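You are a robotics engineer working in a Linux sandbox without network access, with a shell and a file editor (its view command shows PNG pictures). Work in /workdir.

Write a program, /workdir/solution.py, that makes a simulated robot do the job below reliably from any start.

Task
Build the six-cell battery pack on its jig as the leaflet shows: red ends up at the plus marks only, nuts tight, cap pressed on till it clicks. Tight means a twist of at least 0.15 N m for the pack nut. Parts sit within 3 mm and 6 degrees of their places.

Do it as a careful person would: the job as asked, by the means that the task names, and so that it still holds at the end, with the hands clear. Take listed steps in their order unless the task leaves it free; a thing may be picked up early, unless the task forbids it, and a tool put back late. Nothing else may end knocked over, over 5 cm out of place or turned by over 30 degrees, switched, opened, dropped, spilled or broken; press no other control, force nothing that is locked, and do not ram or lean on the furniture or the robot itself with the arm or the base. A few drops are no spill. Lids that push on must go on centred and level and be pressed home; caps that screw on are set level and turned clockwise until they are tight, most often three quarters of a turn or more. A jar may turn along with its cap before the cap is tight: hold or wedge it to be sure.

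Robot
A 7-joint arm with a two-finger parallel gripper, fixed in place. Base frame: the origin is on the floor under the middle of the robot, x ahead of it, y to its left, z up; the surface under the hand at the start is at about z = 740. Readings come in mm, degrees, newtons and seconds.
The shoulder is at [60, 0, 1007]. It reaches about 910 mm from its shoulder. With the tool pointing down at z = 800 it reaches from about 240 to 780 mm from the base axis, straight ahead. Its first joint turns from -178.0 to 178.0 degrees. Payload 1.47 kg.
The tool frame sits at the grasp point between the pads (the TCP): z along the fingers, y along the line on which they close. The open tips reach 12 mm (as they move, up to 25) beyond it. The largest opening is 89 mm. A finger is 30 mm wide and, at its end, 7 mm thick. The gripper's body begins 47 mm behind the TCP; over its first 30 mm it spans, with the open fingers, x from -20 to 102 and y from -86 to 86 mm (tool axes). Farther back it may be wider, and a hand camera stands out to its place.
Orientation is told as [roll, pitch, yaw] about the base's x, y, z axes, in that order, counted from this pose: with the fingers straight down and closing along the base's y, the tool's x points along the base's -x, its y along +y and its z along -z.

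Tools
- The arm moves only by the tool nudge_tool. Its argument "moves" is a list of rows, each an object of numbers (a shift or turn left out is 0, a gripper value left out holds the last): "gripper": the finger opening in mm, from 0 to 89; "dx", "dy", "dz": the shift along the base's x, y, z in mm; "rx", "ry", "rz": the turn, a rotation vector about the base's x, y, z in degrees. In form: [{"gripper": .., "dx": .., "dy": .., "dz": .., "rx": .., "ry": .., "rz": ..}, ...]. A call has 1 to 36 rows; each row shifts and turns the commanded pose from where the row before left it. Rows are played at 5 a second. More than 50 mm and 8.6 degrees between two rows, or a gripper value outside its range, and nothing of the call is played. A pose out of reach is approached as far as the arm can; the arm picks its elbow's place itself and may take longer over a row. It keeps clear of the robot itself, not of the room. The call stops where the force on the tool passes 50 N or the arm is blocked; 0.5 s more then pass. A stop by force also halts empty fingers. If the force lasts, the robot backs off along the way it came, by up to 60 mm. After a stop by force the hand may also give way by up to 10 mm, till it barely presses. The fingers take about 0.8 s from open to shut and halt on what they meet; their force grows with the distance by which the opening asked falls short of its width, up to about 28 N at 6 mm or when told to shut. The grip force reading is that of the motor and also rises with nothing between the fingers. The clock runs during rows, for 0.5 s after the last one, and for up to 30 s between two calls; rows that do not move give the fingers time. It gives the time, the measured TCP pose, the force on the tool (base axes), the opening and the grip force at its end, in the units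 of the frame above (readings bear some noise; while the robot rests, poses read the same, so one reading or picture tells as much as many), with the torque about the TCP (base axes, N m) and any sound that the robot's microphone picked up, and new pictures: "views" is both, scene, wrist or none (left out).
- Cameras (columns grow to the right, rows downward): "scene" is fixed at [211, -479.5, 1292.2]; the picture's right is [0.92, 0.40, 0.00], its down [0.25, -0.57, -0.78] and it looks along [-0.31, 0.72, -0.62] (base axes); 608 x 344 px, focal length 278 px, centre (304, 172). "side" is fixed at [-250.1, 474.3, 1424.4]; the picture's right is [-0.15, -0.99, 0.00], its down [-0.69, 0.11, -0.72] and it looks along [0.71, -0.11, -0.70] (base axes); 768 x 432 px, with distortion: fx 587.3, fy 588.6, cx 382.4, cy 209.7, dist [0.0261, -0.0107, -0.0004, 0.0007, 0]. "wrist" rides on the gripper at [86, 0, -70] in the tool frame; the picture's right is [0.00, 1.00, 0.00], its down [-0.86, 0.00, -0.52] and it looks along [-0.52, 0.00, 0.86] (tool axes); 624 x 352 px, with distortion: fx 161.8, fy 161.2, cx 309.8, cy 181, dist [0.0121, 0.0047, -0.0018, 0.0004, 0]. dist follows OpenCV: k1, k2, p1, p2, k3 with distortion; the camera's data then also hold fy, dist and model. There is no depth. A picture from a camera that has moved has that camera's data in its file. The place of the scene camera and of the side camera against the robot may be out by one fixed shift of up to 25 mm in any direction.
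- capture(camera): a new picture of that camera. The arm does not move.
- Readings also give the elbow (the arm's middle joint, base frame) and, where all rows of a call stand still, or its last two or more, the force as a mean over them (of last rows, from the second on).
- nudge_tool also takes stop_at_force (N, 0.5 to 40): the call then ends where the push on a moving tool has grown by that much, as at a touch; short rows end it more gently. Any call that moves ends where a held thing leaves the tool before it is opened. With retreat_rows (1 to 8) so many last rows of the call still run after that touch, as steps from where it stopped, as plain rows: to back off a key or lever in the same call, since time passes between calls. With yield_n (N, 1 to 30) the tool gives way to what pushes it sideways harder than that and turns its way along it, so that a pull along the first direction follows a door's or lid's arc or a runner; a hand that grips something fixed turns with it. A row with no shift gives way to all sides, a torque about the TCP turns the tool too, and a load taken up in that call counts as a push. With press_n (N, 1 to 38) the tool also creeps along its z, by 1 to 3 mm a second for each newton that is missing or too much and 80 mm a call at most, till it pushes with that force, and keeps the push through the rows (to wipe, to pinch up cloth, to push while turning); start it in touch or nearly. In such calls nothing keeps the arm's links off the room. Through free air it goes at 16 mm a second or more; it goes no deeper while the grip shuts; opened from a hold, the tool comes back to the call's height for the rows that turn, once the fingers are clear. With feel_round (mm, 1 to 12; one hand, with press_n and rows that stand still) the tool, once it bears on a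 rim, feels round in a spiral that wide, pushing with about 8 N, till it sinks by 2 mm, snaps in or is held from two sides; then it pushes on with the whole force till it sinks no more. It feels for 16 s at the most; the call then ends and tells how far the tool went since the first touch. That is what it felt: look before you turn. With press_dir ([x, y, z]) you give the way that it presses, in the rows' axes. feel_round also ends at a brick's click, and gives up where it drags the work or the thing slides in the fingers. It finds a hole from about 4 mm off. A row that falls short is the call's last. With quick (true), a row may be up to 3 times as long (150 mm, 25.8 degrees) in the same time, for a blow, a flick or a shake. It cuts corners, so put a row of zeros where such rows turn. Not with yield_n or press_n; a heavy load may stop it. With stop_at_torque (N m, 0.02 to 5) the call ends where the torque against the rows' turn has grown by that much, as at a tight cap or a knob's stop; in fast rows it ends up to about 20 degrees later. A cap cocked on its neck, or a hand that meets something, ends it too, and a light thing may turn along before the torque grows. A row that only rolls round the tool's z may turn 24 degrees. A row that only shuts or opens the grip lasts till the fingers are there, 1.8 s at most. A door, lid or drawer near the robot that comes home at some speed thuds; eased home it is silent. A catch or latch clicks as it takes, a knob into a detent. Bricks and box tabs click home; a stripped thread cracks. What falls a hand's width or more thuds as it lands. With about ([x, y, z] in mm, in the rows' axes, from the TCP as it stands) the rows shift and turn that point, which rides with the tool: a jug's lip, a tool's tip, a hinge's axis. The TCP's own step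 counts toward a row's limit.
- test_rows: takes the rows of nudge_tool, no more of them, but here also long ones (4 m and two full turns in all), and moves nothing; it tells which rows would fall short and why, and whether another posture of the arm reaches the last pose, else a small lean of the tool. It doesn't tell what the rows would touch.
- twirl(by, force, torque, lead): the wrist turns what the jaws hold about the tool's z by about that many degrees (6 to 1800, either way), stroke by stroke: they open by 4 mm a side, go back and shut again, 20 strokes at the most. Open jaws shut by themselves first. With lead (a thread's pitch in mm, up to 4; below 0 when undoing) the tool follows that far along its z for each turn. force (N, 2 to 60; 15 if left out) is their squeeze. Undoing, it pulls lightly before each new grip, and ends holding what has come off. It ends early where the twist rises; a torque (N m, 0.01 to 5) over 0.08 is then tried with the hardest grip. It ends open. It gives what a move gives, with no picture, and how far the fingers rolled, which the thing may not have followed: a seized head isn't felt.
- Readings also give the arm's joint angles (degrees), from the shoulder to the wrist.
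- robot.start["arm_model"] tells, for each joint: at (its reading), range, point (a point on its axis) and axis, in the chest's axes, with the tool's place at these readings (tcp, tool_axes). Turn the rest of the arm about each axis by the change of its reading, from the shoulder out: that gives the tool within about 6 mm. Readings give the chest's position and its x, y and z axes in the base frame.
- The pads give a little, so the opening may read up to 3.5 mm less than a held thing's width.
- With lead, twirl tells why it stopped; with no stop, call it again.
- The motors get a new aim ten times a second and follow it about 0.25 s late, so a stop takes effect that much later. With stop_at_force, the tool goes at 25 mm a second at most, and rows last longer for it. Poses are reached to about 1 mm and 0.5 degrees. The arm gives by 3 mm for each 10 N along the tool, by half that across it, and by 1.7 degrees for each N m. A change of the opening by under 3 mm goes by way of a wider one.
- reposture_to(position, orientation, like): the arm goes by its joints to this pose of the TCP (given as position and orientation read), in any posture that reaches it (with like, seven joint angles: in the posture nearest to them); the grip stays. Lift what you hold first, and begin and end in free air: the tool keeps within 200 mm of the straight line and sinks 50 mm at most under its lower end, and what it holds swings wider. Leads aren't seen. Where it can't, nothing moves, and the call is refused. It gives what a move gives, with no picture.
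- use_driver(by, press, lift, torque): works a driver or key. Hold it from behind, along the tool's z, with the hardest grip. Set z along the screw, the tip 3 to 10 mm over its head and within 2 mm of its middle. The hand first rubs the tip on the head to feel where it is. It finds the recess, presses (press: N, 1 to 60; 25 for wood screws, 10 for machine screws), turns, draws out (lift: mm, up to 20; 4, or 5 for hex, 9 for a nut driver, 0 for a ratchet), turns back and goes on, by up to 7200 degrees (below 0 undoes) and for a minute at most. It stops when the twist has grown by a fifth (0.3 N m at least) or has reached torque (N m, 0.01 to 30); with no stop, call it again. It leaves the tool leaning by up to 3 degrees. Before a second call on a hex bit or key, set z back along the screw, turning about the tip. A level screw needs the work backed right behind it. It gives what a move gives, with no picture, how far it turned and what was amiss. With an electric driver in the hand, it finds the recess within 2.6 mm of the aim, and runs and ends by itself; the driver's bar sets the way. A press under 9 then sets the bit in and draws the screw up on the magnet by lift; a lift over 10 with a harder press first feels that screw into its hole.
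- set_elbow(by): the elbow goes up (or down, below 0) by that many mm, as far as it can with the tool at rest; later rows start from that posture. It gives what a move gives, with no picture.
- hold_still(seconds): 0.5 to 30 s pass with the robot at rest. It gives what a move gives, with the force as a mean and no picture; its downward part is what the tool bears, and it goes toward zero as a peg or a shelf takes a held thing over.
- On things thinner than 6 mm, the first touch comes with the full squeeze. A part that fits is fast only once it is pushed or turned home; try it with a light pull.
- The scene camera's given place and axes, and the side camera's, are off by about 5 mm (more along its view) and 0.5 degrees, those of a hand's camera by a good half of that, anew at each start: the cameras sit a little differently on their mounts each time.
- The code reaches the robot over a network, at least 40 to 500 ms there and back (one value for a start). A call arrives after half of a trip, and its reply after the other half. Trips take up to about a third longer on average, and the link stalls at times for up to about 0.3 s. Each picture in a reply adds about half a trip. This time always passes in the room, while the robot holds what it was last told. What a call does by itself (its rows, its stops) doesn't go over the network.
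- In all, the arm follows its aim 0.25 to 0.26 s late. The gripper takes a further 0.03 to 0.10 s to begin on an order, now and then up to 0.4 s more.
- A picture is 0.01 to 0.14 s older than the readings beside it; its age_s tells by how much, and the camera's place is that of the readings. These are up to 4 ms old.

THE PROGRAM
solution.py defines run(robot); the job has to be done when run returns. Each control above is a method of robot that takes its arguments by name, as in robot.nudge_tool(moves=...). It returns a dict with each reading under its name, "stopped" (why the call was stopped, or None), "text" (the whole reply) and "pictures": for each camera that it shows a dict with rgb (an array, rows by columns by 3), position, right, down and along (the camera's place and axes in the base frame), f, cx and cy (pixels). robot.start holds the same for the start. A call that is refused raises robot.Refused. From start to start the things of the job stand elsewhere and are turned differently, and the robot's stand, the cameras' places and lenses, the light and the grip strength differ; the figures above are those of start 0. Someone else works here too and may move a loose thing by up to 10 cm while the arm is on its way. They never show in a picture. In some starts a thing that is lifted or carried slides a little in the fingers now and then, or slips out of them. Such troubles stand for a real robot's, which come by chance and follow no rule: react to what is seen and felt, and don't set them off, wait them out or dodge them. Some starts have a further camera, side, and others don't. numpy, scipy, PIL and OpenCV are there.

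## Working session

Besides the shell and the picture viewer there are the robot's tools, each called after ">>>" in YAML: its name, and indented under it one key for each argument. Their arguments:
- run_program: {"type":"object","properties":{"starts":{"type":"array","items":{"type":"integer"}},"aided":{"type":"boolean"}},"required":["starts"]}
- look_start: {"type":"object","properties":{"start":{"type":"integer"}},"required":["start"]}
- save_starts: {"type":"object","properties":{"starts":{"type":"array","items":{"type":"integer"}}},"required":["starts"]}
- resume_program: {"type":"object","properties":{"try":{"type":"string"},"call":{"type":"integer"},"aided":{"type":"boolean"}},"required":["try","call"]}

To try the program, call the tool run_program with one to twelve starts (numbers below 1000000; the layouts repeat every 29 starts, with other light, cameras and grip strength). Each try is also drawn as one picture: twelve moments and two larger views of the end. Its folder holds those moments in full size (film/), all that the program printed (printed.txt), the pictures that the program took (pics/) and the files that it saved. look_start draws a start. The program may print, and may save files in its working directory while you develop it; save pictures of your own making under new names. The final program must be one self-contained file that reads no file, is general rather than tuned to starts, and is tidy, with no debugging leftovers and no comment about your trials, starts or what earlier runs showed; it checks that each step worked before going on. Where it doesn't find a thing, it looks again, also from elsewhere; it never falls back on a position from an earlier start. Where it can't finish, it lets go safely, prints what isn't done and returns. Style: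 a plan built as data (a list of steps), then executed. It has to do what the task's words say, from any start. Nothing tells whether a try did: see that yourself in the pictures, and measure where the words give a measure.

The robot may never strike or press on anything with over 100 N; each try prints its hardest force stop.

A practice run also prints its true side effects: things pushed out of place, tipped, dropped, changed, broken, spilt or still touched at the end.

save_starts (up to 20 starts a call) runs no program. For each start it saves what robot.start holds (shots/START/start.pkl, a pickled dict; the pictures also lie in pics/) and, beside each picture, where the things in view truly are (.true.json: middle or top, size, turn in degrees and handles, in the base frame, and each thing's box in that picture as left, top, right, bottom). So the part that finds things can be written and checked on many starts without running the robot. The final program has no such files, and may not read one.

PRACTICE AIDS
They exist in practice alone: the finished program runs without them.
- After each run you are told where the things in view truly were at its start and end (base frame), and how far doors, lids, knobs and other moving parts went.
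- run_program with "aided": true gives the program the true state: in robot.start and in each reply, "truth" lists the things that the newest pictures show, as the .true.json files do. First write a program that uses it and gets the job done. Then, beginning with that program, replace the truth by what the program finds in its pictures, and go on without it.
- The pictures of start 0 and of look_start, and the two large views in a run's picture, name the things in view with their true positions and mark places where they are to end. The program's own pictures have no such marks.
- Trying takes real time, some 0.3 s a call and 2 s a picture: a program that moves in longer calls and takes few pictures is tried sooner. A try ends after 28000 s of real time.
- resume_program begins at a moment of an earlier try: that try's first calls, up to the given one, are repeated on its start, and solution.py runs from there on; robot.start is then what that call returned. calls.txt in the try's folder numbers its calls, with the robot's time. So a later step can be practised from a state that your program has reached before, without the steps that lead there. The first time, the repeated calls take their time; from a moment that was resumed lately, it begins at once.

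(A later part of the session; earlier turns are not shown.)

```bash
cd /workdir && wc -l src/*.py w/*.py && cat src/a_geom.py src/b_shapes.py
```

```text
  160 src/a_geom.py
  303 src/b_shapes.py
  273 src/c_photo.py
   78 src/c_search.py
  151 src/d_arm.py
   59 w/cal0.py
   48 w/dev.py
   39 w/dims.py
   31 w/e1.py
   12 w/e10.py
   23 w/e11.py
   27 w/e2.py
   34 w/e3.py
   47 w/e4.py
   30 w/e5.py
   10 w/e6.py
   20 w/e7.py
   23 w/e8.py
   17 w/e9.py
   22 w/hook.py
    7 w/lg.py
    6 w/load.py
   17 w/m1.py
    8 w/m2.py
    5 w/m3.py
    8 w/m4.py
   20 w/m5.py
   11 w/m6.py
   13 w/m7.py
    8 w/m8.py
    6 w/m9.py
   17 w/sheet.py
   10 w/t1.py
   13 w/t2.py
   16 w/truth.py
   13 w/view.py
   46 w/xlib.py
    9 w/xp.py
 1640 total
import itertools

import cv2
import numpy as np
from scipy import ndimage
from scipy.spatial import ConvexHull
from scipy.spatial.transform import Rotation

X, Y, Z = np.eye(3)
TABLE = 740.0


# ---------------------------------------------------------------- geometry

def unit(v):
    v = np.asarray(v, float)
    return v / np.maximum(np.linalg.norm(v, axis=-1, keepdims=True), 1e-9)


def spin(axis, degrees):
    return cv2.Rodrigues(unit(axis) * np.radians(degrees))[0]


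def rotvec(R):
    """The rotation vector of R, in degrees."""
    return Rotation.from_matrix(R).as_rotvec(degrees=True)


def pose(p=(0, 0, 0), R=None):
    T = np.eye(4)
    T[:3, 3] = p
    if R is not None:
        T[:3, :3] = R
    return T


def inverse(T):
    return pose(-T[:3, :3].T @ T[:3, 3], T[:3, :3].T)


def apply(T, points):
    return np.asarray(points, float) @ T[:3, :3].T + T[:3, 3]


def shifted(T, by):
    return pose(T[:3, 3] + by, T[:3, :3])


def twisted(T, twist):
    """T shifted by twist[:3] and turned about its own origin by twist[3:] (radians)."""
    return pose(T[:3, 3] + twist[:3], cv2.Rodrigues(np.array(twist[3:], float))[0] @ T[:3, :3])


def gap(A, B):
    """Distance (mm) and angle (degrees) between two poses."""
    cosine = (np.trace(A[:3, :3].T @ B[:3, :3]) - 1) / 2
    return np.linalg.norm(A[:3, 3] - B[:3, 3]), np.degrees(np.arccos(np.clip(cosine, -1, 1)))


def angle(a, b):
    return np.degrees(np.arccos(np.clip(unit(a) @ unit(b), -1, 1)))


def swing(a, b):
    """The least rotation that takes direction a to direction b."""
    axis = np.cross(a, b)
    if np.linalg.norm(axis) < 1e-9:
        axis = np.cross(a, X if abs(unit(a)[0]) < 0.9 else Y)
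    return spin(axis, angle(a, b))


def heading(v):
    return np.degrees(np.arctan2(v[1], v[0]))


def wrap(degrees):
    return (degrees + 180) % 360 - 180


def level(p, yaw=0.0):
    return pose(p, spin(Z, yaw))


def tilt_of(T):
    return angle(T[:3, 2], Z)


class Solids:
    """Boxes and cylinders (round about their own z), for lines of sight and clearances."""

    def __init__(self, items=()):
        self.items = list(items)
        self.frames = np.array([item[0] for item in self.items]).reshape(-1, 4, 4)
        self.half = np.array([item[1] for item in self.items], float).reshape(-1, 3)
        self.round = np.array([item[2] for item in self.items], bool)

    def __add__(self, other):
        return Solids(self.items + other.items)

    def at(self, T):
        return Solids((T @ frame, half, is_round) for frame, half, is_round in self.items)

    def near(self, point, radius):
        keep = self.distances(np.array([point]))[:, 0] < radius
        return Solids(itertools.compress(self.items, keep))

    def local(self, points):
        return (points[None] - self.frames[:, None, :3, 3]) @ self.frames[:, :3, :3]

    def distances(self, points):
        """Signed distances, solids by points."""
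        q = self.local(points)
        d = np.abs(q) - self.half[:, None]
        r = self.round
        d[r, :, 0] = np.hypot(q[r, :, 0], q[r, :, 1]) - self.half[r, :1]
        d[r, :, 1] = -1e3
        return np.sqrt((np.maximum(d, 0) ** 2).sum(2)) + np.minimum(d.max(2), 0)

    def clearance(self, points):
        return self.distances(points).min() if self.items and len(points) else np.inf

    def hide(self, eye, points, grow=-0.3):
        """Which points are hidden from the eye."""
        if not self.items:
            return np.zeros(len(points), bool)
        o = self.local(eye[None])
        d = self.local(points) - o
        d[np.abs(d) < 1e-9] = 1e-9
        half = np.maximum(self.half + grow, 0.01)[:, None]
        t0, t1 = (-half - o) / d, (half - o) / d
        enter, leave = np.minimum(t0, t1).max(2), np.maximum(t0, t1).min(2)
        r = self.round
        a = (d[r, :, :2] ** 2).sum(2)
        b = (d[r, :, :2] * o[r, :, :2]).sum(2)
        c = (o[r, :, :2] ** 2).sum(2) - half[r, :, 0] ** 2
        root = np.sqrt(np.maximum(b * b - a * c, 0))
        enter[r] = np.maximum(enter[r], (-b - root) / a)
        leave[r] = np.minimum(leave[r], (-b + root) / a)
        return ((enter < leave) & (enter < 1) & (leave > 0)).any(0)

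    def skin(self, step):
        """Points spread over the surfaces."""
        points = []
        for frame, half, is_round in self.items:
            axes = [np.linspace(-1, 1, int(np.ceil(2 * h / step)) + 1) for h in half]
            q = np.stack(np.meshgrid(*axes), -1).reshape(-1, 3)
            q = q[np.abs(q).max(1) > 0.999]
            if is_round:
                q[:, :2] = unit(q[:, :2]) * np.abs(q[:, :2]).max(1, keepdims=True)
            points.append(apply(frame, q * half))
        return np.concatenate(points)


def block(xs, ys, zs):
    bounds = np.array([xs, ys, zs], float)
    return pose(bounds.mean(1)), np.abs(bounds[:, 1] - bounds[:, 0]) / 2, False


def drum(x, y, radius, zs):
    return pose((x, y, np.mean(zs))), (radius, radius, abs(zs[1] - zs[0]) / 2), True


# ---------------------------------------------------------------- the parts

COLOURS = ("red", "orange", "yellow", "green", "blue", "black", "metal", "card", "bench", "any", "dot")


class Shape:
    """What a part looks like: solids, sampled edges and coloured spots, in its own frame."""

    def __init__(self, name, step):
        self.name, self.step = name, step
        self.parts, self.rods = [], []
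        self.edge_rows, self.spot_rows = [], []
        self.probes, self.keys, self.stances = [], [], []

    def edge(self, p, tangent, inward, normal, colour, weight):
        """One point of a face's rim; inward points over the face."""
        self.edge_rows.append(np.r_[p, tangent, inward, normal, COLOURS.index(colour), weight])

    def spot(self, p, normal, colour):
        self.spot_rows.append(np.r_[p, normal, COLOURS.index(colour)])

    def probe(self, colour, weight, points):
        """Points that show the colour from all sides or, with a weight below 0, that don't."""
        points = np.array(list(points), float)
        self.probes.append((colour, weight, points))

    def stance(self, rolls, span=360, step=15):
        """Ways to lie: rolled about its x by these angles, and then facing any way."""
        self.stances += [spin(Z, yaw) @ spin(X, roll) for roll in rolls for yaw in range(0, span, step)]

    def polygon(self, corners, normal, colour, weight=1.0, sides=None):
        corners = np.array(corners, float)
        for i in range(len(corners)) if sides is None else sides:
            a, b = corners[i - 1], corners[i]
            tangent = unit(b - a)
            inward = np.cross(normal, tangent)
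            inward *= np.sign(inward @ (corners.mean(0) - a))
            n = max(1, round(np.linalg.norm(b - a) / self.step))
            for t in (np.arange(n) + 0.8) / (n + 0.6):
                self.edge(a + t * (b - a), tangent, inward, normal, colour, weight)

    def patch(self, xs, ys, z, colour, weight=1.0):
        corners = [(xs[0], ys[0], z), (xs[1], ys[0], z), (xs[1], ys[1], z), (xs[0], ys[1], z)]
        self.polygon(corners, Z, colour, weight)

    def circle(self, x, y, z, radius, colour, weight=1.0, hole=False, up=1):
        n = max(10, round(2 * np.pi * radius / self.step))
        for a in np.arange(n) * 2 * np.pi / n:
            out = np.array([np.cos(a), np.sin(a), 0])
            self.edge(np.array([x, y, z]) + radius * out, np.cross(Z, out), out if hole else -out, up * Z, colour, weight)

    def box(self, xs, ys, zs, colour, weight=1.0, foot=0.0):
        """A block with the rim of its top; foot is the weight of its other edges."""
        self.parts.append(block(xs, ys, zs))
        self.patch(xs, ys, zs[1], colour, weight)
        ring = [(xs[0], ys[0]), (xs[1], ys[0]), (xs[1], ys[1]), (xs[0], ys[1])]
        for a, b, normal in zip(ring, ring[1:] + ring[:1], (-Y, X, Y, -X)):
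            if foot:
                face = [(*a, zs[1]), (*a, zs[0]), (*b, zs[0]), (*b, zs[1])]
                self.polygon(face, normal, colour, foot, sides=(1, 2, 3))

    def guide(self, out, inner, outer, span):
        """One of the jig's blue guides, chamfered on its inner side."""
        along = np.abs(np.cross(Z, out))
        section = [(inner, JIG_TOP), (inner, 16.5), (inner + 2.0, 20.0), (outer, 20.0), (outer, JIG_TOP)]
        ends = [np.array([out * d + along * s + Z * z for d, z in section]) for s in sorted(span)]
        self.parts.append(block(*zip(np.min(ends, (0, 1)), np.max(ends, (0, 1)) - Z)))
        self.polygon(ends[0], -along, "blue", sides=(1, 4))
        self.polygon(ends[1], along, "blue", sides=(1, 4))
        for i, normal, sides in ((0, -out, (0, 1, 3)), (1, unit(Z - 1.7 * out), (1, 3)), (2, Z, (1, 2, 3)), (3, out, (1, 2, 3))):
            self.polygon([ends[0][i], ends[0][i + 1], ends[1][i + 1], ends[1][i]], normal, "blue", sides=sides)
        for t in (0.3, 0.7):
            self.spot(t * ends[0][2] + (1 - t) * ends[1][2], Z, "blue")

    def rod(self, x, y, radius, zs, colour, weight=1.0):
        """A cylinder, seen by its outline."""
        self.parts.append(drum(x, y, radius, zs))
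        n = max(2, round((zs[1] - zs[0]) / self.step))
        for t in (np.arange(n) + 0.5) / n:
            self.rods.append((x, y, zs[0] + t * (zs[1] - zs[0]), radius, COLOURS.index(colour), weight))

    def done(self):
        self.solids = Solids(self.parts)
        self.skin = self.solids.skin(5.0)
        self.edges = np.array(self.edge_rows)
        self.spots = np.array(self.spot_rows)
        self.rods = np.array(self.rods).reshape(-1, 6)
        self.stances = np.array(self.stances)
        self.middle = (self.skin.min(0) + self.skin.max(0)) / 2
        self.radius = np.linalg.norm(self.skin - self.middle, axis=1).max()
        self.extent = np.ptp(self.skin, axis=0)
        self.corners = self.skin[ConvexHull(self.skin).vertices]
        self.freedom = 1.2 / np.hypot(np.roll(self.extent, 1), np.roll(self.extent, 2))
        return self

    def outline(self, eye):
        """Edge rows that face an eye given in the part's frame."""
        sight = unit(eye - self.edges[:, :3])
        rows = [self.edges[(sight * self.edges[:, 9:12]).sum(1) > 0.12]]
        if len(self.rods):
            axis, radius = self.rods[:, :3], self.rods[:, 3:4]
            to_eye = (eye - axis) * (1, 1, 0)
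            span = np.linalg.norm(to_eye, axis=1, keepdims=True)
            facing = unit(to_eye)
            cosine = np.minimum(radius / np.maximum(span, 1e-6), 1)
            seen = (span[:, 0] - radius[:, 0]) > 0.12 * np.abs(eye[2] - axis[:, 2])
            for side in (-1, 1):
                out = facing * cosine + side * np.cross(Z, facing) * np.sqrt(1 - cosine ** 2)
                rows.append(np.c_[axis + radius * out, np.tile(Z, (len(out), 1)), -out, out, self.rods[:, 4:]][seen])
        return np.concatenate(rows)


SLOTS = (-60.0, -36.0, -12.0, 12.0, 36.0, 60.0)
POSTS = (-82.0, 82.0)
JIG_TOP, HOLDER_TOP, SLOT_FLOOR, SHOULDER, POST_TOP = 8.0, 26.2, 4.0, 62.0, 87.0
CELL_LENGTH, CELL_RADIUS = 70.0, 10.3
BOARD_TOP, PLUG_TOP = 2.8, 16.5
NUT_RADIUS, NUT_TOP, NUT_COLLAR = 12.0, 13.0, 3.0


def grid(*axes):
    return list(itertools.product(*axes))


def frame_round(x, y, zs):
    """Points on a level rectangle with these half sides."""
    xs, ys = (np.linspace(-h, h, max(2, round(h / 6)) + 2)[1:-1] for h in (x, y))
    return grid(xs, (-y, y), zs), grid((-x, x), ys, zs)


def ring(radius, zs):
    return [spin(Z, a) @ (radius, 0, z) for a, z in grid(range(0, 360, 45), zs)]


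def make_jig():
    s = Shape("jig", 4.0)
    s.box((-112.6, 112.6), (-34.5, 34.5), (0, JIG_TOP), "metal", 0.5)
    for end in (-1, 1):
        s.guide(end * X, 93.5, 99.5, (-12, 12))
        for side in (-1, 1):
            s.guide(side * Y, 15.5, 20.5, (71 * end, 89 * end))
    s.polygon([(-12.5, -23, JIG_TOP), (12.5, -23, JIG_TOP), (0, -33, JIG_TOP)], Z, "yellow", 1.5)
    for x, y in ((-3, -26), (3, -26), (0, -28)):
        s.spot((x, y, JIG_TOP), Z, "yellow")
    for x, y in itertools.product((-50, -25, 25, 50), (-26, 26)):
        s.spot((x, y, JIG_TOP), Z, "metal")
    s.probe("metal", 1.0, grid(range(-60, 61, 15), (-28, -10, 10, 28), [7]) + grid((-106, 106), (-20, 0, 20), [7]))
    s.probe("blue", 1.0, grid((-96, 96), (-6, 0, 6), [14]) + grid((-84, -76, 76, 84), (-18, 18), [14]))
    s.probe("yellow", 0.3, grid((-3, 3), [-26], [JIG_TOP]))
    for points in frame_round(121, 43, [4]):
        s.probe("metal", -0.4, points)
    s.keys = [("blue", 8, (96, 0, 14)), ("metal", 20, (0, 0, 7))]
    s.stance([0], step=8)
    return s.done()


def make_holder():
    s = Shape("holder", 4.0)
    s.box((-93, 93), (-15, 15), (0, HOLDER_TOP), "black", 1.0, 0.3)
    for x in SLOTS:
        s.circle(x, 0, HOLDER_TOP, 11.6, "any", 0.5, hole=True)
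        for side in (-1, 1):
            s.spot((x + 12, 11 * side, HOLDER_TOP), Z, "black")
            s.spot((x - 12, 11 * side, HOLDER_TOP), Z, "black")
            s.spot((x + 12, 15 * side, 12), side * Y, "black")
    for x in POSTS:
        s.rod(x, 0, 4.8, (HOLDER_TOP, SHOULDER), "any", 0.3)
        s.rod(x, 0, 2.5, (SHOULDER, POST_TOP), "any", 1.0)
    s.probe("black", 1.0, grid(range(-88, 89, 11), (-10, 10), (5, 21)))
    s.probe("metal", 0.15, grid(POSTS, [0], (40, 50, 60, 70)))
    for points in frame_round(99, 21, (8, 22)):
        s.probe("black", -0.4, points)
    s.keys = [("black", 10, (0, 0, 13))]
    s.stance([0, 90, -90], 180, 12)
    return s.done()


def make_cell():
    """Its z points to the red end; the origin is in the middle."""
    s = Shape("cell", 3.0)
    s.rod(0, 0, CELL_RADIUS, (-35, 21), "green")
    s.rod(0, 0, CELL_RADIUS, (21, 34), "red")
    s.circle(0, 0, 34, CELL_RADIUS, "red")
    s.circle(0, 0, 35, 4.0, "any", 0.5)
    s.circle(0, 0, -35, CELL_RADIUS, "any", 0.7, up=-1)
    s.circle(0, 0, -35, 8.0, "any", 0.7, up=-1)
    for a in range(0, 360, 45):
        out = spin(Z, a) @ X
        for z, colour in ((-29, "green"), (-15, "green"), (0, "green"), (14, "green"), (28, "red")):
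            s.spot(out * CELL_RADIUS + z * Z, out, colour)
        s.spot(out * 7.5 + 34 * Z, Z, "red")
        s.spot(out * 4.0 - 35 * Z, -Z, "metal")
    s.probe("green", 1.0, ring(6, (-22, -10, 2, 14)))
    s.probe("red", 0.4, ring(6, [28]))
    s.probe("green", -0.6, ring(15, (-22, -10, 2, 14)))
    s.probe("green", -0.4, ring(5, (-41, 29)))
    s.keys = [("green", 7, (0, 0, -4))]
    s.stance([0, 180], 1)
    s.stance([90])
    return s.done()


def make_spacer():
    s = Shape("spacer", 4.0)
    s.box((-93, 93), (-15, 15), (0, 10), "orange", 0.7, 0.5)
    for x in SLOTS:
        s.circle(x, 0, 10, 10.9, "orange", hole=True)
        for dx, y in itertools.product((-12, 12), (-10, 10)):
            s.spot((x + dx, y, 10), Z, "orange")
    for x in POSTS:
        s.circle(x, 0, 10, 2.7, "orange", hole=True)
        for y in (-9, 9):
            s.spot((x * 1.05, y, 10), Z, "orange")
    s.probe("orange", 1.0, grid(range(-72, 73, 24), (-11, 11), [6]) + grid((-88, -78, 78, 88), (-9, 9), [6]))
    for points in frame_round(99, 21, [6]):
        s.probe("orange", -0.5, points)
    s.keys = [("orange", 9, (0, 0, 6))]
    s.stance([0, 90], 180, 12)
    return s.done()


def make_board():
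    s = Shape("board", 3.0)
    s.box((-93, 93), (-15, 15), (0, BOARD_TOP), "blue", 0.3)
    for xs, colour in (((-67, -57), "red"), ((-54, -18), "metal"), ((18, 54), "metal"), ((57, 67), "metal")):
        s.patch(xs, (-7, 7), BOARD_TOP, colour)
        for y in (-3, 0, 3):
            s.spot((np.mean(xs), y, BOARD_TOP), Z, colour)
    for x in POSTS:
        s.circle(x, 0, BOARD_TOP, 2.7, "blue", hole=True)
        for y in (-9, 9):
            s.spot((x, y, BOARD_TOP), Z, "blue")
            s.spot((x * 0.9, y, BOARD_TOP), Z, "blue")
    s.box((-8, 8), (-4, 4), (BOARD_TOP, PLUG_TOP), "yellow", 1.0, 0.5)
    for normal in (Z, Y, -Y):
        s.spot((0, 0, 10) + normal * (0, 4, 7), normal, "yellow")
    s.probe("blue", 1.0, grid(range(-84, 85, 12), (-11, 11), [2]) + grid((-88, -74, 74, 88), (-5, 5), [2]))
    s.probe("yellow", 0.3, grid((-4, 0, 4), [0], (6, 12)))
    s.probe("red", 0.2, grid([-62], (-3, 3), [BOARD_TOP]))
    s.probe("metal", 0.2, grid((-46, -36, -26, 26, 36, 46, 62), [0], [BOARD_TOP]))
    for points in frame_round(99, 21, [2]):
        s.probe("blue", -0.4, points)
    s.keys = [("blue", 9, (0, 0, 2)), ("yellow", 4, (0, 0, 10))]
    s.stance([0, 35, -35, 90, -90, 140, -140], step=12)
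    return s.done()


def make_nut():
    s = Shape("nut", 2.0)
    s.rod(0, 0, NUT_RADIUS, (NUT_COLLAR, NUT_TOP), "any", 0.4)
    s.parts.append(drum(0, 0, 7.0, (0, NUT_COLLAR)))
    s.circle(0, 0, NUT_TOP, NUT_RADIUS - 0.3, "any")
    s.circle(0, 0, NUT_TOP, 2.5, "any", 1.5, hole=True)
    s.circle(0, 0, NUT_COLLAR, NUT_RADIUS - 0.3, "any", up=-1)
    s.circle(0, 0, 0, 2.5, "any", 1.5, hole=True, up=-1)
    for a in range(0, 360, 45):
        s.spot(spin(Z, a) @ X * 7 + NUT_TOP * Z, Z, "metal")
        s.spot(spin(Z, a) @ X * 9 + NUT_COLLAR * Z, -Z, "metal")
    s.probe("metal", 1.0, ring(7.5, [11]))
    s.probe("dot", 0.8, [(0, 0, NUT_TOP - 0.5)])
    s.probe("metal", -0.7, ring(17, [10]))
    s.keys = [("metal", 6, (0, 0, 10)), ("dot", 2, (0, 0, NUT_TOP))]
    s.stance([0, 180], 1)
    s.stance([25, 50, 90], step=30)
    return s.done()


def make_cap():
    s = Shape("cap", 2.0)
    s.box((-10.8, 10.8), (-6.8, 6.8), (0, 15.6), "red", 1.0, 1.0)
    for normal in (X, -X, Y, -Y, Z):
        for a in (-1, 1):
            s.spot((0, 0, 8) + (normal + 0.4 * a * (1 - np.abs(normal))) * (11, 7, 8), normal, "red")
    s.probe("red", 1.0, grid((-8, 0, 8), (-4, 4), (4, 12)))
    for points in frame_round(15, 11, (4, 12)):
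        s.probe("red", -0.5, points)
    s.keys = [("red", 6, (0, 0, 8))]
    s.stance([0], 180)
    return s.done()


JIG, HOLDER, CELL, SPACER = make_jig(), make_holder(), make_cell(), make_spacer()
BOARD, NUT, CAP = make_board(), make_nut(), make_cap()


def tip_reach(opening):
    """How far the finger tips stand beyond the TCP; they swing on 55 mm links."""
    return np.sqrt(55.0 ** 2 - (opening / 2 - 9.0) ** 2) - 29.8


def finger_solids(opening):
    y, z = opening / 2, tip_reach(opening)
    items = []
    for side in (-1, 1):
        for wide, ys, zs in ((15, (0, 8), (-10, 0)), (16, (0, 13), (-34, -10)), (16, (0, 25), (-52, -34)),
                             (14, (0, 42), (-100, -52))):
            items.append(block((-wide, wide), side * (y + np.array(ys)), z + np.array(zs)))
    return Solids(items)


PALM = Solids([block((-21, 21), (-52, 52), (-77, -47)), block((-38, 38), (-55, 55), (-150, -77))])
```

```bash
cd /workdir && cat src/c_photo.py src/c_search.py
```

```text
# ---------------------------------------------------------------- pictures

BENCH_RGB = np.array([107.0, 128.0, 142.0])


class Lens:
    """What is learnt about the hand camera: how it sits on its mount, and its colour cast."""

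    def __init__(self):
        self.mount = np.eye(4)
        self.cast = None


class Photo:
    """One picture of the hand camera, with the hand's pose and opening at that time."""

    def __init__(self, picture, tool, opening, lens):
        self.rgb, self.tool, self.opening, self.lens = picture["rgb"], tool, opening, lens
        u, _, vt = np.linalg.svd(np.array([picture["right"], picture["down"], picture["along"]], float).T)
        self.given = pose(picture["position"], u @ vt)
        self.focal = np.array([picture["f"], picture.get("fy", picture["f"])], float)
        self.centre = np.array([picture["cx"], picture["cy"]], float)
        self.dist = np.array(picture.get("dist", np.zeros(5)), float)
        self.height, self.width = self.rgb.shape[:2]
        self.hand = self.hand_mask()
        self.balanced = self.balance()
        self.labels = self.classify()
        self.holes = self.dots()
        self.light = cv2.GaussianBlur(((self.balanced + 12) / 140) ** 2.2, (0, 0), 0.6)

    @property
    def frame(self):
        return self.given @ self.lens.mount

    @property
    def eye(self):
        return self.frame[:3, 3]

    def project(self, points):
        """Pixels of points, and their depths."""
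        frame = self.frame
        q = (np.asarray(points, float) - frame[:3, 3]) @ frame[:3, :3]
        depth = q[..., 2]
        x, y = (np.clip(q[..., i] / np.maximum(depth, 1e-3), -3, 3) for i in (0, 1))
        k1, k2, p1, p2, k3 = self.dist
        r = x * x + y * y
        radial = 1 + r * (k1 + r * (k2 + r * k3))
        flat = np.stack([x * radial + 2 * p1 * x * y + p2 * (r + 2 * x * x),
                         y * radial + p1 * (r + 2 * y * y) + 2 * p2 * x * y], -1)
        return flat * self.focal + self.centre, depth

    def rays(self, pixels):
        K = np.array([[self.focal[0], 0, self.centre[0]], [0, self.focal[1], self.centre[1]], [0, 0, 1]])
        flat = cv2.undistortPoints(np.array(pixels, float).reshape(-1, 1, 2), K, self.dist).reshape(-1, 2)
        return unit(np.c_[flat, np.ones(len(flat))] @ self.frame[:3, :3].T)

    def ground(self, pixels, z):
        """Where the pixels' rays reach the height z."""
        rays, eye = self.rays(pixels), self.eye
        return eye + rays * ((z - eye[2]) / np.minimum(rays[:, 2], -1e-3))[:, None]

    def hand_mask(self):
        mask = np.zeros((self.height, self.width), np.uint8)
        corners = np.array(list(itertools.product((-1, 1), repeat=3)), float)
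        for frame, half, _ in (finger_solids(self.opening) + PALM).items:
            pixels, depth = self.project(apply(self.tool @ frame, corners * half))
            if (depth > 5).sum() > 2:
                cv2.fillConvexPoly(mask, cv2.convexHull(pixels[depth > 5].round().astype(np.int32)), 1)
        return cv2.dilate(mask, np.ones((5, 5), np.uint8)) > 0

    def balance(self):
        """The picture with the bench brought to one fixed colour and brightness."""
        rgb = self.rgb.astype(np.float32)
        if self.lens.cast is None:
            palm = np.median(rgb[-12:-2, int(0.4 * self.width):int(0.55 * self.width)].reshape(-1, 3), 0)
            cast = palm / palm[1] / (1.03, 1.0, 0.93)
        else:
            cast = self.lens.cast
        sample = rgb[::3, ::3][~self.hand[::3, ::3]]
        bench = BENCH_RGB * cast
        for width in (0.09, 0.05, 0.04):
            ratio = (sample + 1) / bench
            like = (np.abs(np.log(ratio[:, ::2] / ratio[:, 1:2])).max(1) < width) & (ratio[:, 1] > 0.35)
            if like.sum() > 400:
                bench = np.median(sample[like], 0)
        self.cast = bench / BENCH_RGB / (bench[1] / BENCH_RGB[1])
        return rgb * (BENCH_RGB / bench).astype(np.float32)

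    def classify(self):
        """One of COLOURS for each pixel."""
        soft = cv2.GaussianBlur(self.balanced, (0, 0), 0.5)
        hue, sat, val = cv2.split(cv2.cvtColor(soft, cv2.COLOR_RGB2HSV))
        chroma = sat * val
        tests = (("red", ((hue > 340) | (hue < 13)) & (sat > 0.40) & (chroma > 30)),
                 ("orange", (hue >= 13) & (hue < 37) & (sat > 0.52) & (chroma > 35)),
                 ("yellow", (hue >= 37) & (hue < 62) & (sat > 0.42) & (chroma > 40)),
                 ("green", (hue > 95) & (hue < 172) & (sat > 0.28) & (chroma > 18)),
                 ("blue", (hue > 200) & (hue < 245) & (sat > 0.43) & (chroma > 32)),
                 ("black", val < 62),
                 ("card", (hue > 30) & (hue < 80) & (sat > 0.11)),
                 ("bench", (hue > 185) & (hue < 228) & (sat > 0.14)),
                 ("metal", sat < 0.2))
        return np.select([t for _, t in tests], [COLOURS.index(c) for c, _ in tests], COLOURS.index("any")).astype(np.uint8)

    def dots(self):
        """How much each pixel is like a small dark hole in something lighter."""
        grey = cv2.GaussianBlur(self.balanced.mean(2), (0, 0), 0.7)
        best = np.zeros_like(grey)
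        for radius in (2.5, 4.0, 6.0):
            around = [cv2.warpAffine(grey, np.array([[1, 0, radius * np.cos(a)], [0, 1, radius * np.sin(a)]]), grey.shape[::-1],
                                     borderMode=cv2.BORDER_REPLICATE) for a in np.arange(12) * np.pi / 6]
            best = np.maximum(best, 1 - (grey + 10) / (np.min(around, 0) + 10))
        return np.clip(cv2.dilate(best, np.ones((3, 3), np.uint8)) / 0.2, 0, 1)

    def mask(self, colour):
        return (self.labels == COLOURS.index(colour)) & ~self.hand

    def index(self, pixels):
        whole = np.round(pixels).astype(int)
        return np.clip(whole[..., 1], 0, self.height - 1), np.clip(whole[..., 0], 0, self.width - 1)

    def shows(self, points, blockers=None, margin=3):
        """Pixels of the points, and which of them are in plain view."""
        pixels, depth = self.project(points)
        seen = (depth > 15) & (pixels > margin).all(-1) & (pixels < (self.width - 1 - margin, self.height - 1 - margin)).all(-1)
        seen &= ~self.hand[self.index(pixels)]
        if blockers is not None and seen.any():
            seen[seen] = ~blockers.hide(self.eye, points[seen])
        return pixels, seen


def sample(image, pixels):
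    pixels = pixels.astype(np.float32)
    return cv2.remap(image, pixels[..., 0], pixels[..., 1], cv2.INTER_LINEAR, borderMode=cv2.BORDER_REPLICATE)


# ---------------------------------------------------------------- fitting shapes to pictures

class Thing:
    """A part and where it is believed to be."""

    def __init__(self, shape, T):
        self.shape, self.T = shape, T
        self.score = 0.0
        self.placed = False

    @property
    def solids(self):
        return self.shape.solids.at(self.T)

    @property
    def middle(self):
        return apply(self.T, self.shape.middle)


class Prior:
    """A belief about a pose: spreads (mm, degrees) along the axes of a frame."""

    def __init__(self, T, shift, turn, axes=None):
        self.T = T
        self.axes = np.eye(3) if axes is None else axes
        self.weights = 1 / np.r_[np.broadcast_to(shift, 3), np.radians(np.broadcast_to(turn, 3))]

    def rows(self, T):
        J = self.weights[:, None] * np.kron(np.eye(2), self.axes.T)
        return J, J @ np.r_[self.T[:3, 3] - T[:3, 3], cv2.Rodrigues(self.T[:3, :3] @ T[:3, :3].T)[0].ravel()]


def match_edges(photo, shape, T, reach, blockers):
    """Looks across each visible edge for its picture. Gives points, offsets (px), pulls, weights and polarities."""
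    rows = shape.outline(apply(inverse(T), photo.eye))
    points = apply(T, rows[:, :3])
    pixels, seen = photo.shows(points, shape.solids.at(T) + blockers)
    if seen.sum() < 4:
        return None
    rows, points, pixels = rows[seen], points[seen], pixels[seen]
    along = photo.project(points + 0.5 * rows[:, 3:6] @ T[:3, :3].T)[0] - pixels
    inward = photo.project(points + 0.5 * rows[:, 6:9] @ T[:3, :3].T)[0] - pixels
    across = unit(along[:, ::-1] * (1, -1))
    across *= np.where((across * inward).sum(1) < 0, -1, 1)[:, None]
    steps = np.arange(-reach - 1.5, reach + 1.6, 0.5)
    line = pixels[:, None] + steps[None, :, None] * across[:, None]
    profile = sample(photo.light, line)
    mean = cv2.blur(profile, (7, 1))[:, 1:-1]
    rise = profile[:, 2:] - profile[:, :-2]
    change = rise * 32 * mean ** -0.77
    grey = change.mean(2)
    strength = np.sqrt(grey ** 2 + 2.0 * ((change - grey[..., None]) ** 2).sum(2))
    peak = np.zeros_like(strength, bool)
    peak[:, 2:-2] = (strength[:, 2:-2] >= strength[:, 1:-3]) & (strength[:, 2:-2] > strength[:, 3:-1])
    wanted = rows[:, 12:13]
    inside = photo.labels[photo.index(line[:, 1:-1] + 2.0 * across[:, None])]
    outside = photo.labels[photo.index(line[:, 1:-1] - 2.0 * across[:, None])]
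    agrees = np.where(wanted == COLOURS.index("any"), 1.0, 0.5 + 0.5 * (inside == wanted) - 0.2 * (outside == wanted))
    merit = np.sqrt(strength) * peak * agrees * np.exp(-0.5 * (steps[1:-1] / (0.9 * reach)) ** 2)
    best = np.clip(merit.argmax(1), 2, strength.shape[1] - 3)
    n = np.arange(len(best))
    at = strength[n, best]
    slope = (rise * (change[n, best] / mean[n, best] ** 0.77)[:, None]).sum(2)
    top = best
    for _ in range(2):
        top = np.clip(top + np.argmax([slope[n, top + k] for k in (-1, 0, 1)], 0) - 1, 1, slope.shape[1] - 2)
    before, crest, after = (slope[n, top + k] for k in (-1, 0, 1))
    offset = steps[1:-1][top] + 0.25 * np.clip((before - after) / np.minimum(before - 2 * crest + after, -1e-6), -1, 1)
    found = (merit[n, best] > 0) & ~photo.hand[photo.index(pixels + offset[:, None] * across)]
    frame = photo.frame
    q = (points - frame[:3, 3]) @ frame[:3, :3]
    scaled = across * photo.focal
    pull = np.c_[scaled, -(scaled * q[:, :2]).sum(1) / q[:, 2]] / q[:, 2:] @ frame[:3, :3].T
    density = np.minimum(1.0, 0.5 * np.linalg.norm(along, axis=1) * 2 * shape.step)
    expected = rows[:, 13] * density
    weight = expected * found * np.clip((at - 1.5) / 5.0, 0, 1)
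    return points, offset, pull, weight, grey[n, best] / (at + 1e-6), expected


def fit(things, photos, priors, reaches=(4, 3, 2, 2), blockers=None, lens=None):
    """Moves the things until their edges lie on those in the photos; with a lens, finds its mount as well.

    Gives the spread of each unknown.
    """
    size = 6 * len(things) + 7
    blockers = blockers or [Solids()] * len(things)
    for reach in reaches:
        blocks = []
        for (i, thing), photo in itertools.product(enumerate(things), photos):
            found = match_edges(photo, thing.shape, thing.T, reach, blockers[i])
            if found is not None:
                points, offset, pull, weight, polarity, _ = found
                J = np.zeros((len(points), size))
                J[:, 6 * i:6 * i + 6] = np.c_[pull, np.cross(points - thing.T[:3, 3], pull)]
                if lens is not None:
                    axes = photo.frame[:3, :3]
                    J[:, -7:-1] = -np.c_[pull @ axes, np.cross(points - photo.eye, pull) @ axes]
                J[:, -1] = polarity
                blocks.append((J, offset, weight))
        H, g = np.zeros((size, size)), np.zeros(size)
        beliefs = [(6 * i, prior, thing.T) for i, (prior, thing) in enumerate(zip(priors, things))]
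        beliefs.append((size - 7, Prior(np.eye(4), 4.0, 0.4), np.eye(4) if lens is None else lens.mount))
        for start, prior, T in beliefs:
            J, r = prior.rows(T)
            H[start:start + 6, start:start + 6] += J.T @ J
            g[start:start + 6] += J.T @ r
        H[-1, -1] = 1 / 0.15 ** 2
        step, information = np.zeros(size), H
        if blocks:
            J, offset, weight = (np.concatenate(part) for part in zip(*blocks))
            for scale in (0.6 * reach, 0.35 * reach, 0.22 * reach):
                w = weight / (1 + ((offset - J @ step) / scale) ** 2) ** 1.5 / 0.7 ** 2
                information = H + J.T @ (J * w[:, None])
                step = np.linalg.solve(information, g + J.T @ (w * offset))
        for i, thing in enumerate(things):
            thing.T = twisted(thing.T, step[6 * i:6 * i + 6])
        if lens is not None:
            lens.mount = twisted(lens.mount, step[-7:-1])
    return np.sqrt(np.diag(np.linalg.inv(information)))


def evidence(thing, photos, blockers=Solids()):
    """The share of a thing's visible edges and of its colours that the photos bear out, and how much is visible."""
    edges, colours = np.zeros(2), np.zeros(2)
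    shape, T = thing.shape, thing.T
    for photo in photos:
        found = match_edges(photo, shape, T, 2.5, blockers)
        if found is not None:
            _, offset, _, weight, _, expected = found
            edges += (weight * np.exp(-0.5 * (offset / 0.7) ** 2)).sum(), expected.sum()
        points = apply(T, shape.spots[:, :3])
        pixels, seen = photo.shows(points, thing.solids + blockers)
        seen &= (unit(photo.eye - points) * (shape.spots[:, 3:6] @ T[:3, :3].T)).sum(1) > 0.25
        colours += (photo.labels[photo.index(pixels)] == shape.spots[:, 6])[seen].sum(), seen.sum()
    return edges[0] / (edges[1] + 2), (colours[0] + 0.25) / (colours[1] + 0.5), edges[1]


# ---------------------------------------------------------------- finding parts

class Hull:
    """For a grid of points over the bench, the share of the photos in which each shows in each colour."""

    def __init__(self, photos, centre, reach, step, top=84):
        self.low = np.array([centre[0] - reach, centre[1] - reach, TABLE])
        self.step = step
        axes = [np.arange(0, span + 1, step) for span in (2 * reach, 2 * reach, top)]
        self.size = np.array([len(axis) for axis in axes])
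        points = (np.stack(np.meshgrid(*axes, indexing="ij"), -1).reshape(-1, 3) + self.low).astype(np.float32)
        votes, views = np.zeros((len(COLOURS), len(points)), np.float32), np.full(len(points), 0.3, np.float32)
        for photo in photos:
            pixels, seen = photo.shows(points)
            seen = np.flatnonzero(seen)
            at = photo.index(pixels[seen])
            weight = (200 / np.maximum(np.linalg.norm(points[seen] - photo.eye, axis=1), 150)) ** 2
            votes[photo.labels[at], seen] += weight
            votes[-1, seen] += weight * photo.holes[at]
            views[seen] += weight - 0.27 * (views[seen] == np.float32(0.3))
        self.share = dict(zip(COLOURS, (votes / views).reshape(-1, *self.size)))

    def read(self, colour, points):
        at = ((points - self.low) / self.step).reshape(-1, 3).T
        return ndimage.map_coordinates(self.share[colour], at, order=1, mode="nearest").reshape(points.shape[:-1])

    def peaks(self, colour, size, count):
        """The middles of the clearest patches of a colour that are about twice the size wide."""
        spread = size / self.step
        inner = ndimage.gaussian_filter(self.share[colour] ** 2, (0.6 * spread, 0.6 * spread, 0.4 * spread), mode="nearest")
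        relief = inner - ndimage.gaussian_filter(inner, (2 * spread + 1, 2 * spread + 1, 0))
        best, height = relief.max(2), relief.argmax(2)
        xs, ys = np.indices(best.shape)
        peaks = []
        while len(peaks) < count and best.max() > 0.02:
            x, y = np.unravel_index(best.argmax(), best.shape)
            peaks.append(self.low + self.step * np.array([x, y, height[x, y]]))
            best[np.hypot(xs - x, ys - y) < max(2.5 * size, 10) / self.step] = 0
        return peaks

    def likeness(self, shape, places, turns):
        """How well the shape's colours are borne out in each of these poses."""
        score = np.zeros(len(places))
        for colour, weight, points in shape.probes:
            score += weight * self.read(colour, places[:, None] + points @ turns.transpose(0, 2, 1)).mean(1)
        foot = places[:, 2] + (turns[:, 2] @ shape.corners.T).min(1) - TABLE
        return score - 0.03 * np.maximum(-foot - 1.5, 0) - 0.01 * np.maximum(foot - 22, 0)

    def climb(self, shape, T, random):
        """The likeliest pose near T, and its score."""
        place, turn = apply(T, shape.middle), T[:3, :3]
        for spread in (7, 6, 5, 4, 3, 3, 2, 2, 1.5, 1, 1):
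            steps = random.normal(0, spread, (80, 3)) * np.where(shape.extent > 100, 1.5, 0.7)
            twists = random.normal(0, spread, (80, 3)) * shape.freedom
            turns = turn @ Rotation.from_rotvec(twists).as_matrix()
            best = np.argsort(-self.likeness(shape, place + steps @ turn.T - turns @ shape.middle, turns))[:8]
            place, turn = place + turn @ steps[best].mean(0), turn @ cv2.Rodrigues(twists[best].mean(0))[0]
        T = pose(place - turn @ shape.middle, turn)
        return self.likeness(shape, T[None, :3, 3], T[None, :3, :3])[0], T

    def guesses(self, shape, count):
        """The likeliest poses of a shape, best first."""
        starts = []
        for colour, size, anchor in shape.keys:
            for peak in self.peaks(colour, size, 4 * count):
                places = peak - shape.stances @ anchor
                scores = self.likeness(shape, places, shape.stances)
                starts.append((scores.max(), pose(places[scores.argmax()], shape.stances[scores.argmax()])))
        random = np.random.default_rng(0)
        ranked = sorted((self.climb(shape, T, random) for _, T in sorted(starts, key=lambda s: -s[0])[:2 * count]),
                        key=lambda s: -s[0])
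        kept = []
        for score, T in ranked:
            if all(np.linalg.norm(apply(T, shape.middle) - apply(other, shape.middle)) > 12 for _, other in kept):
                kept.append((score, T))
        return kept[:count]
```

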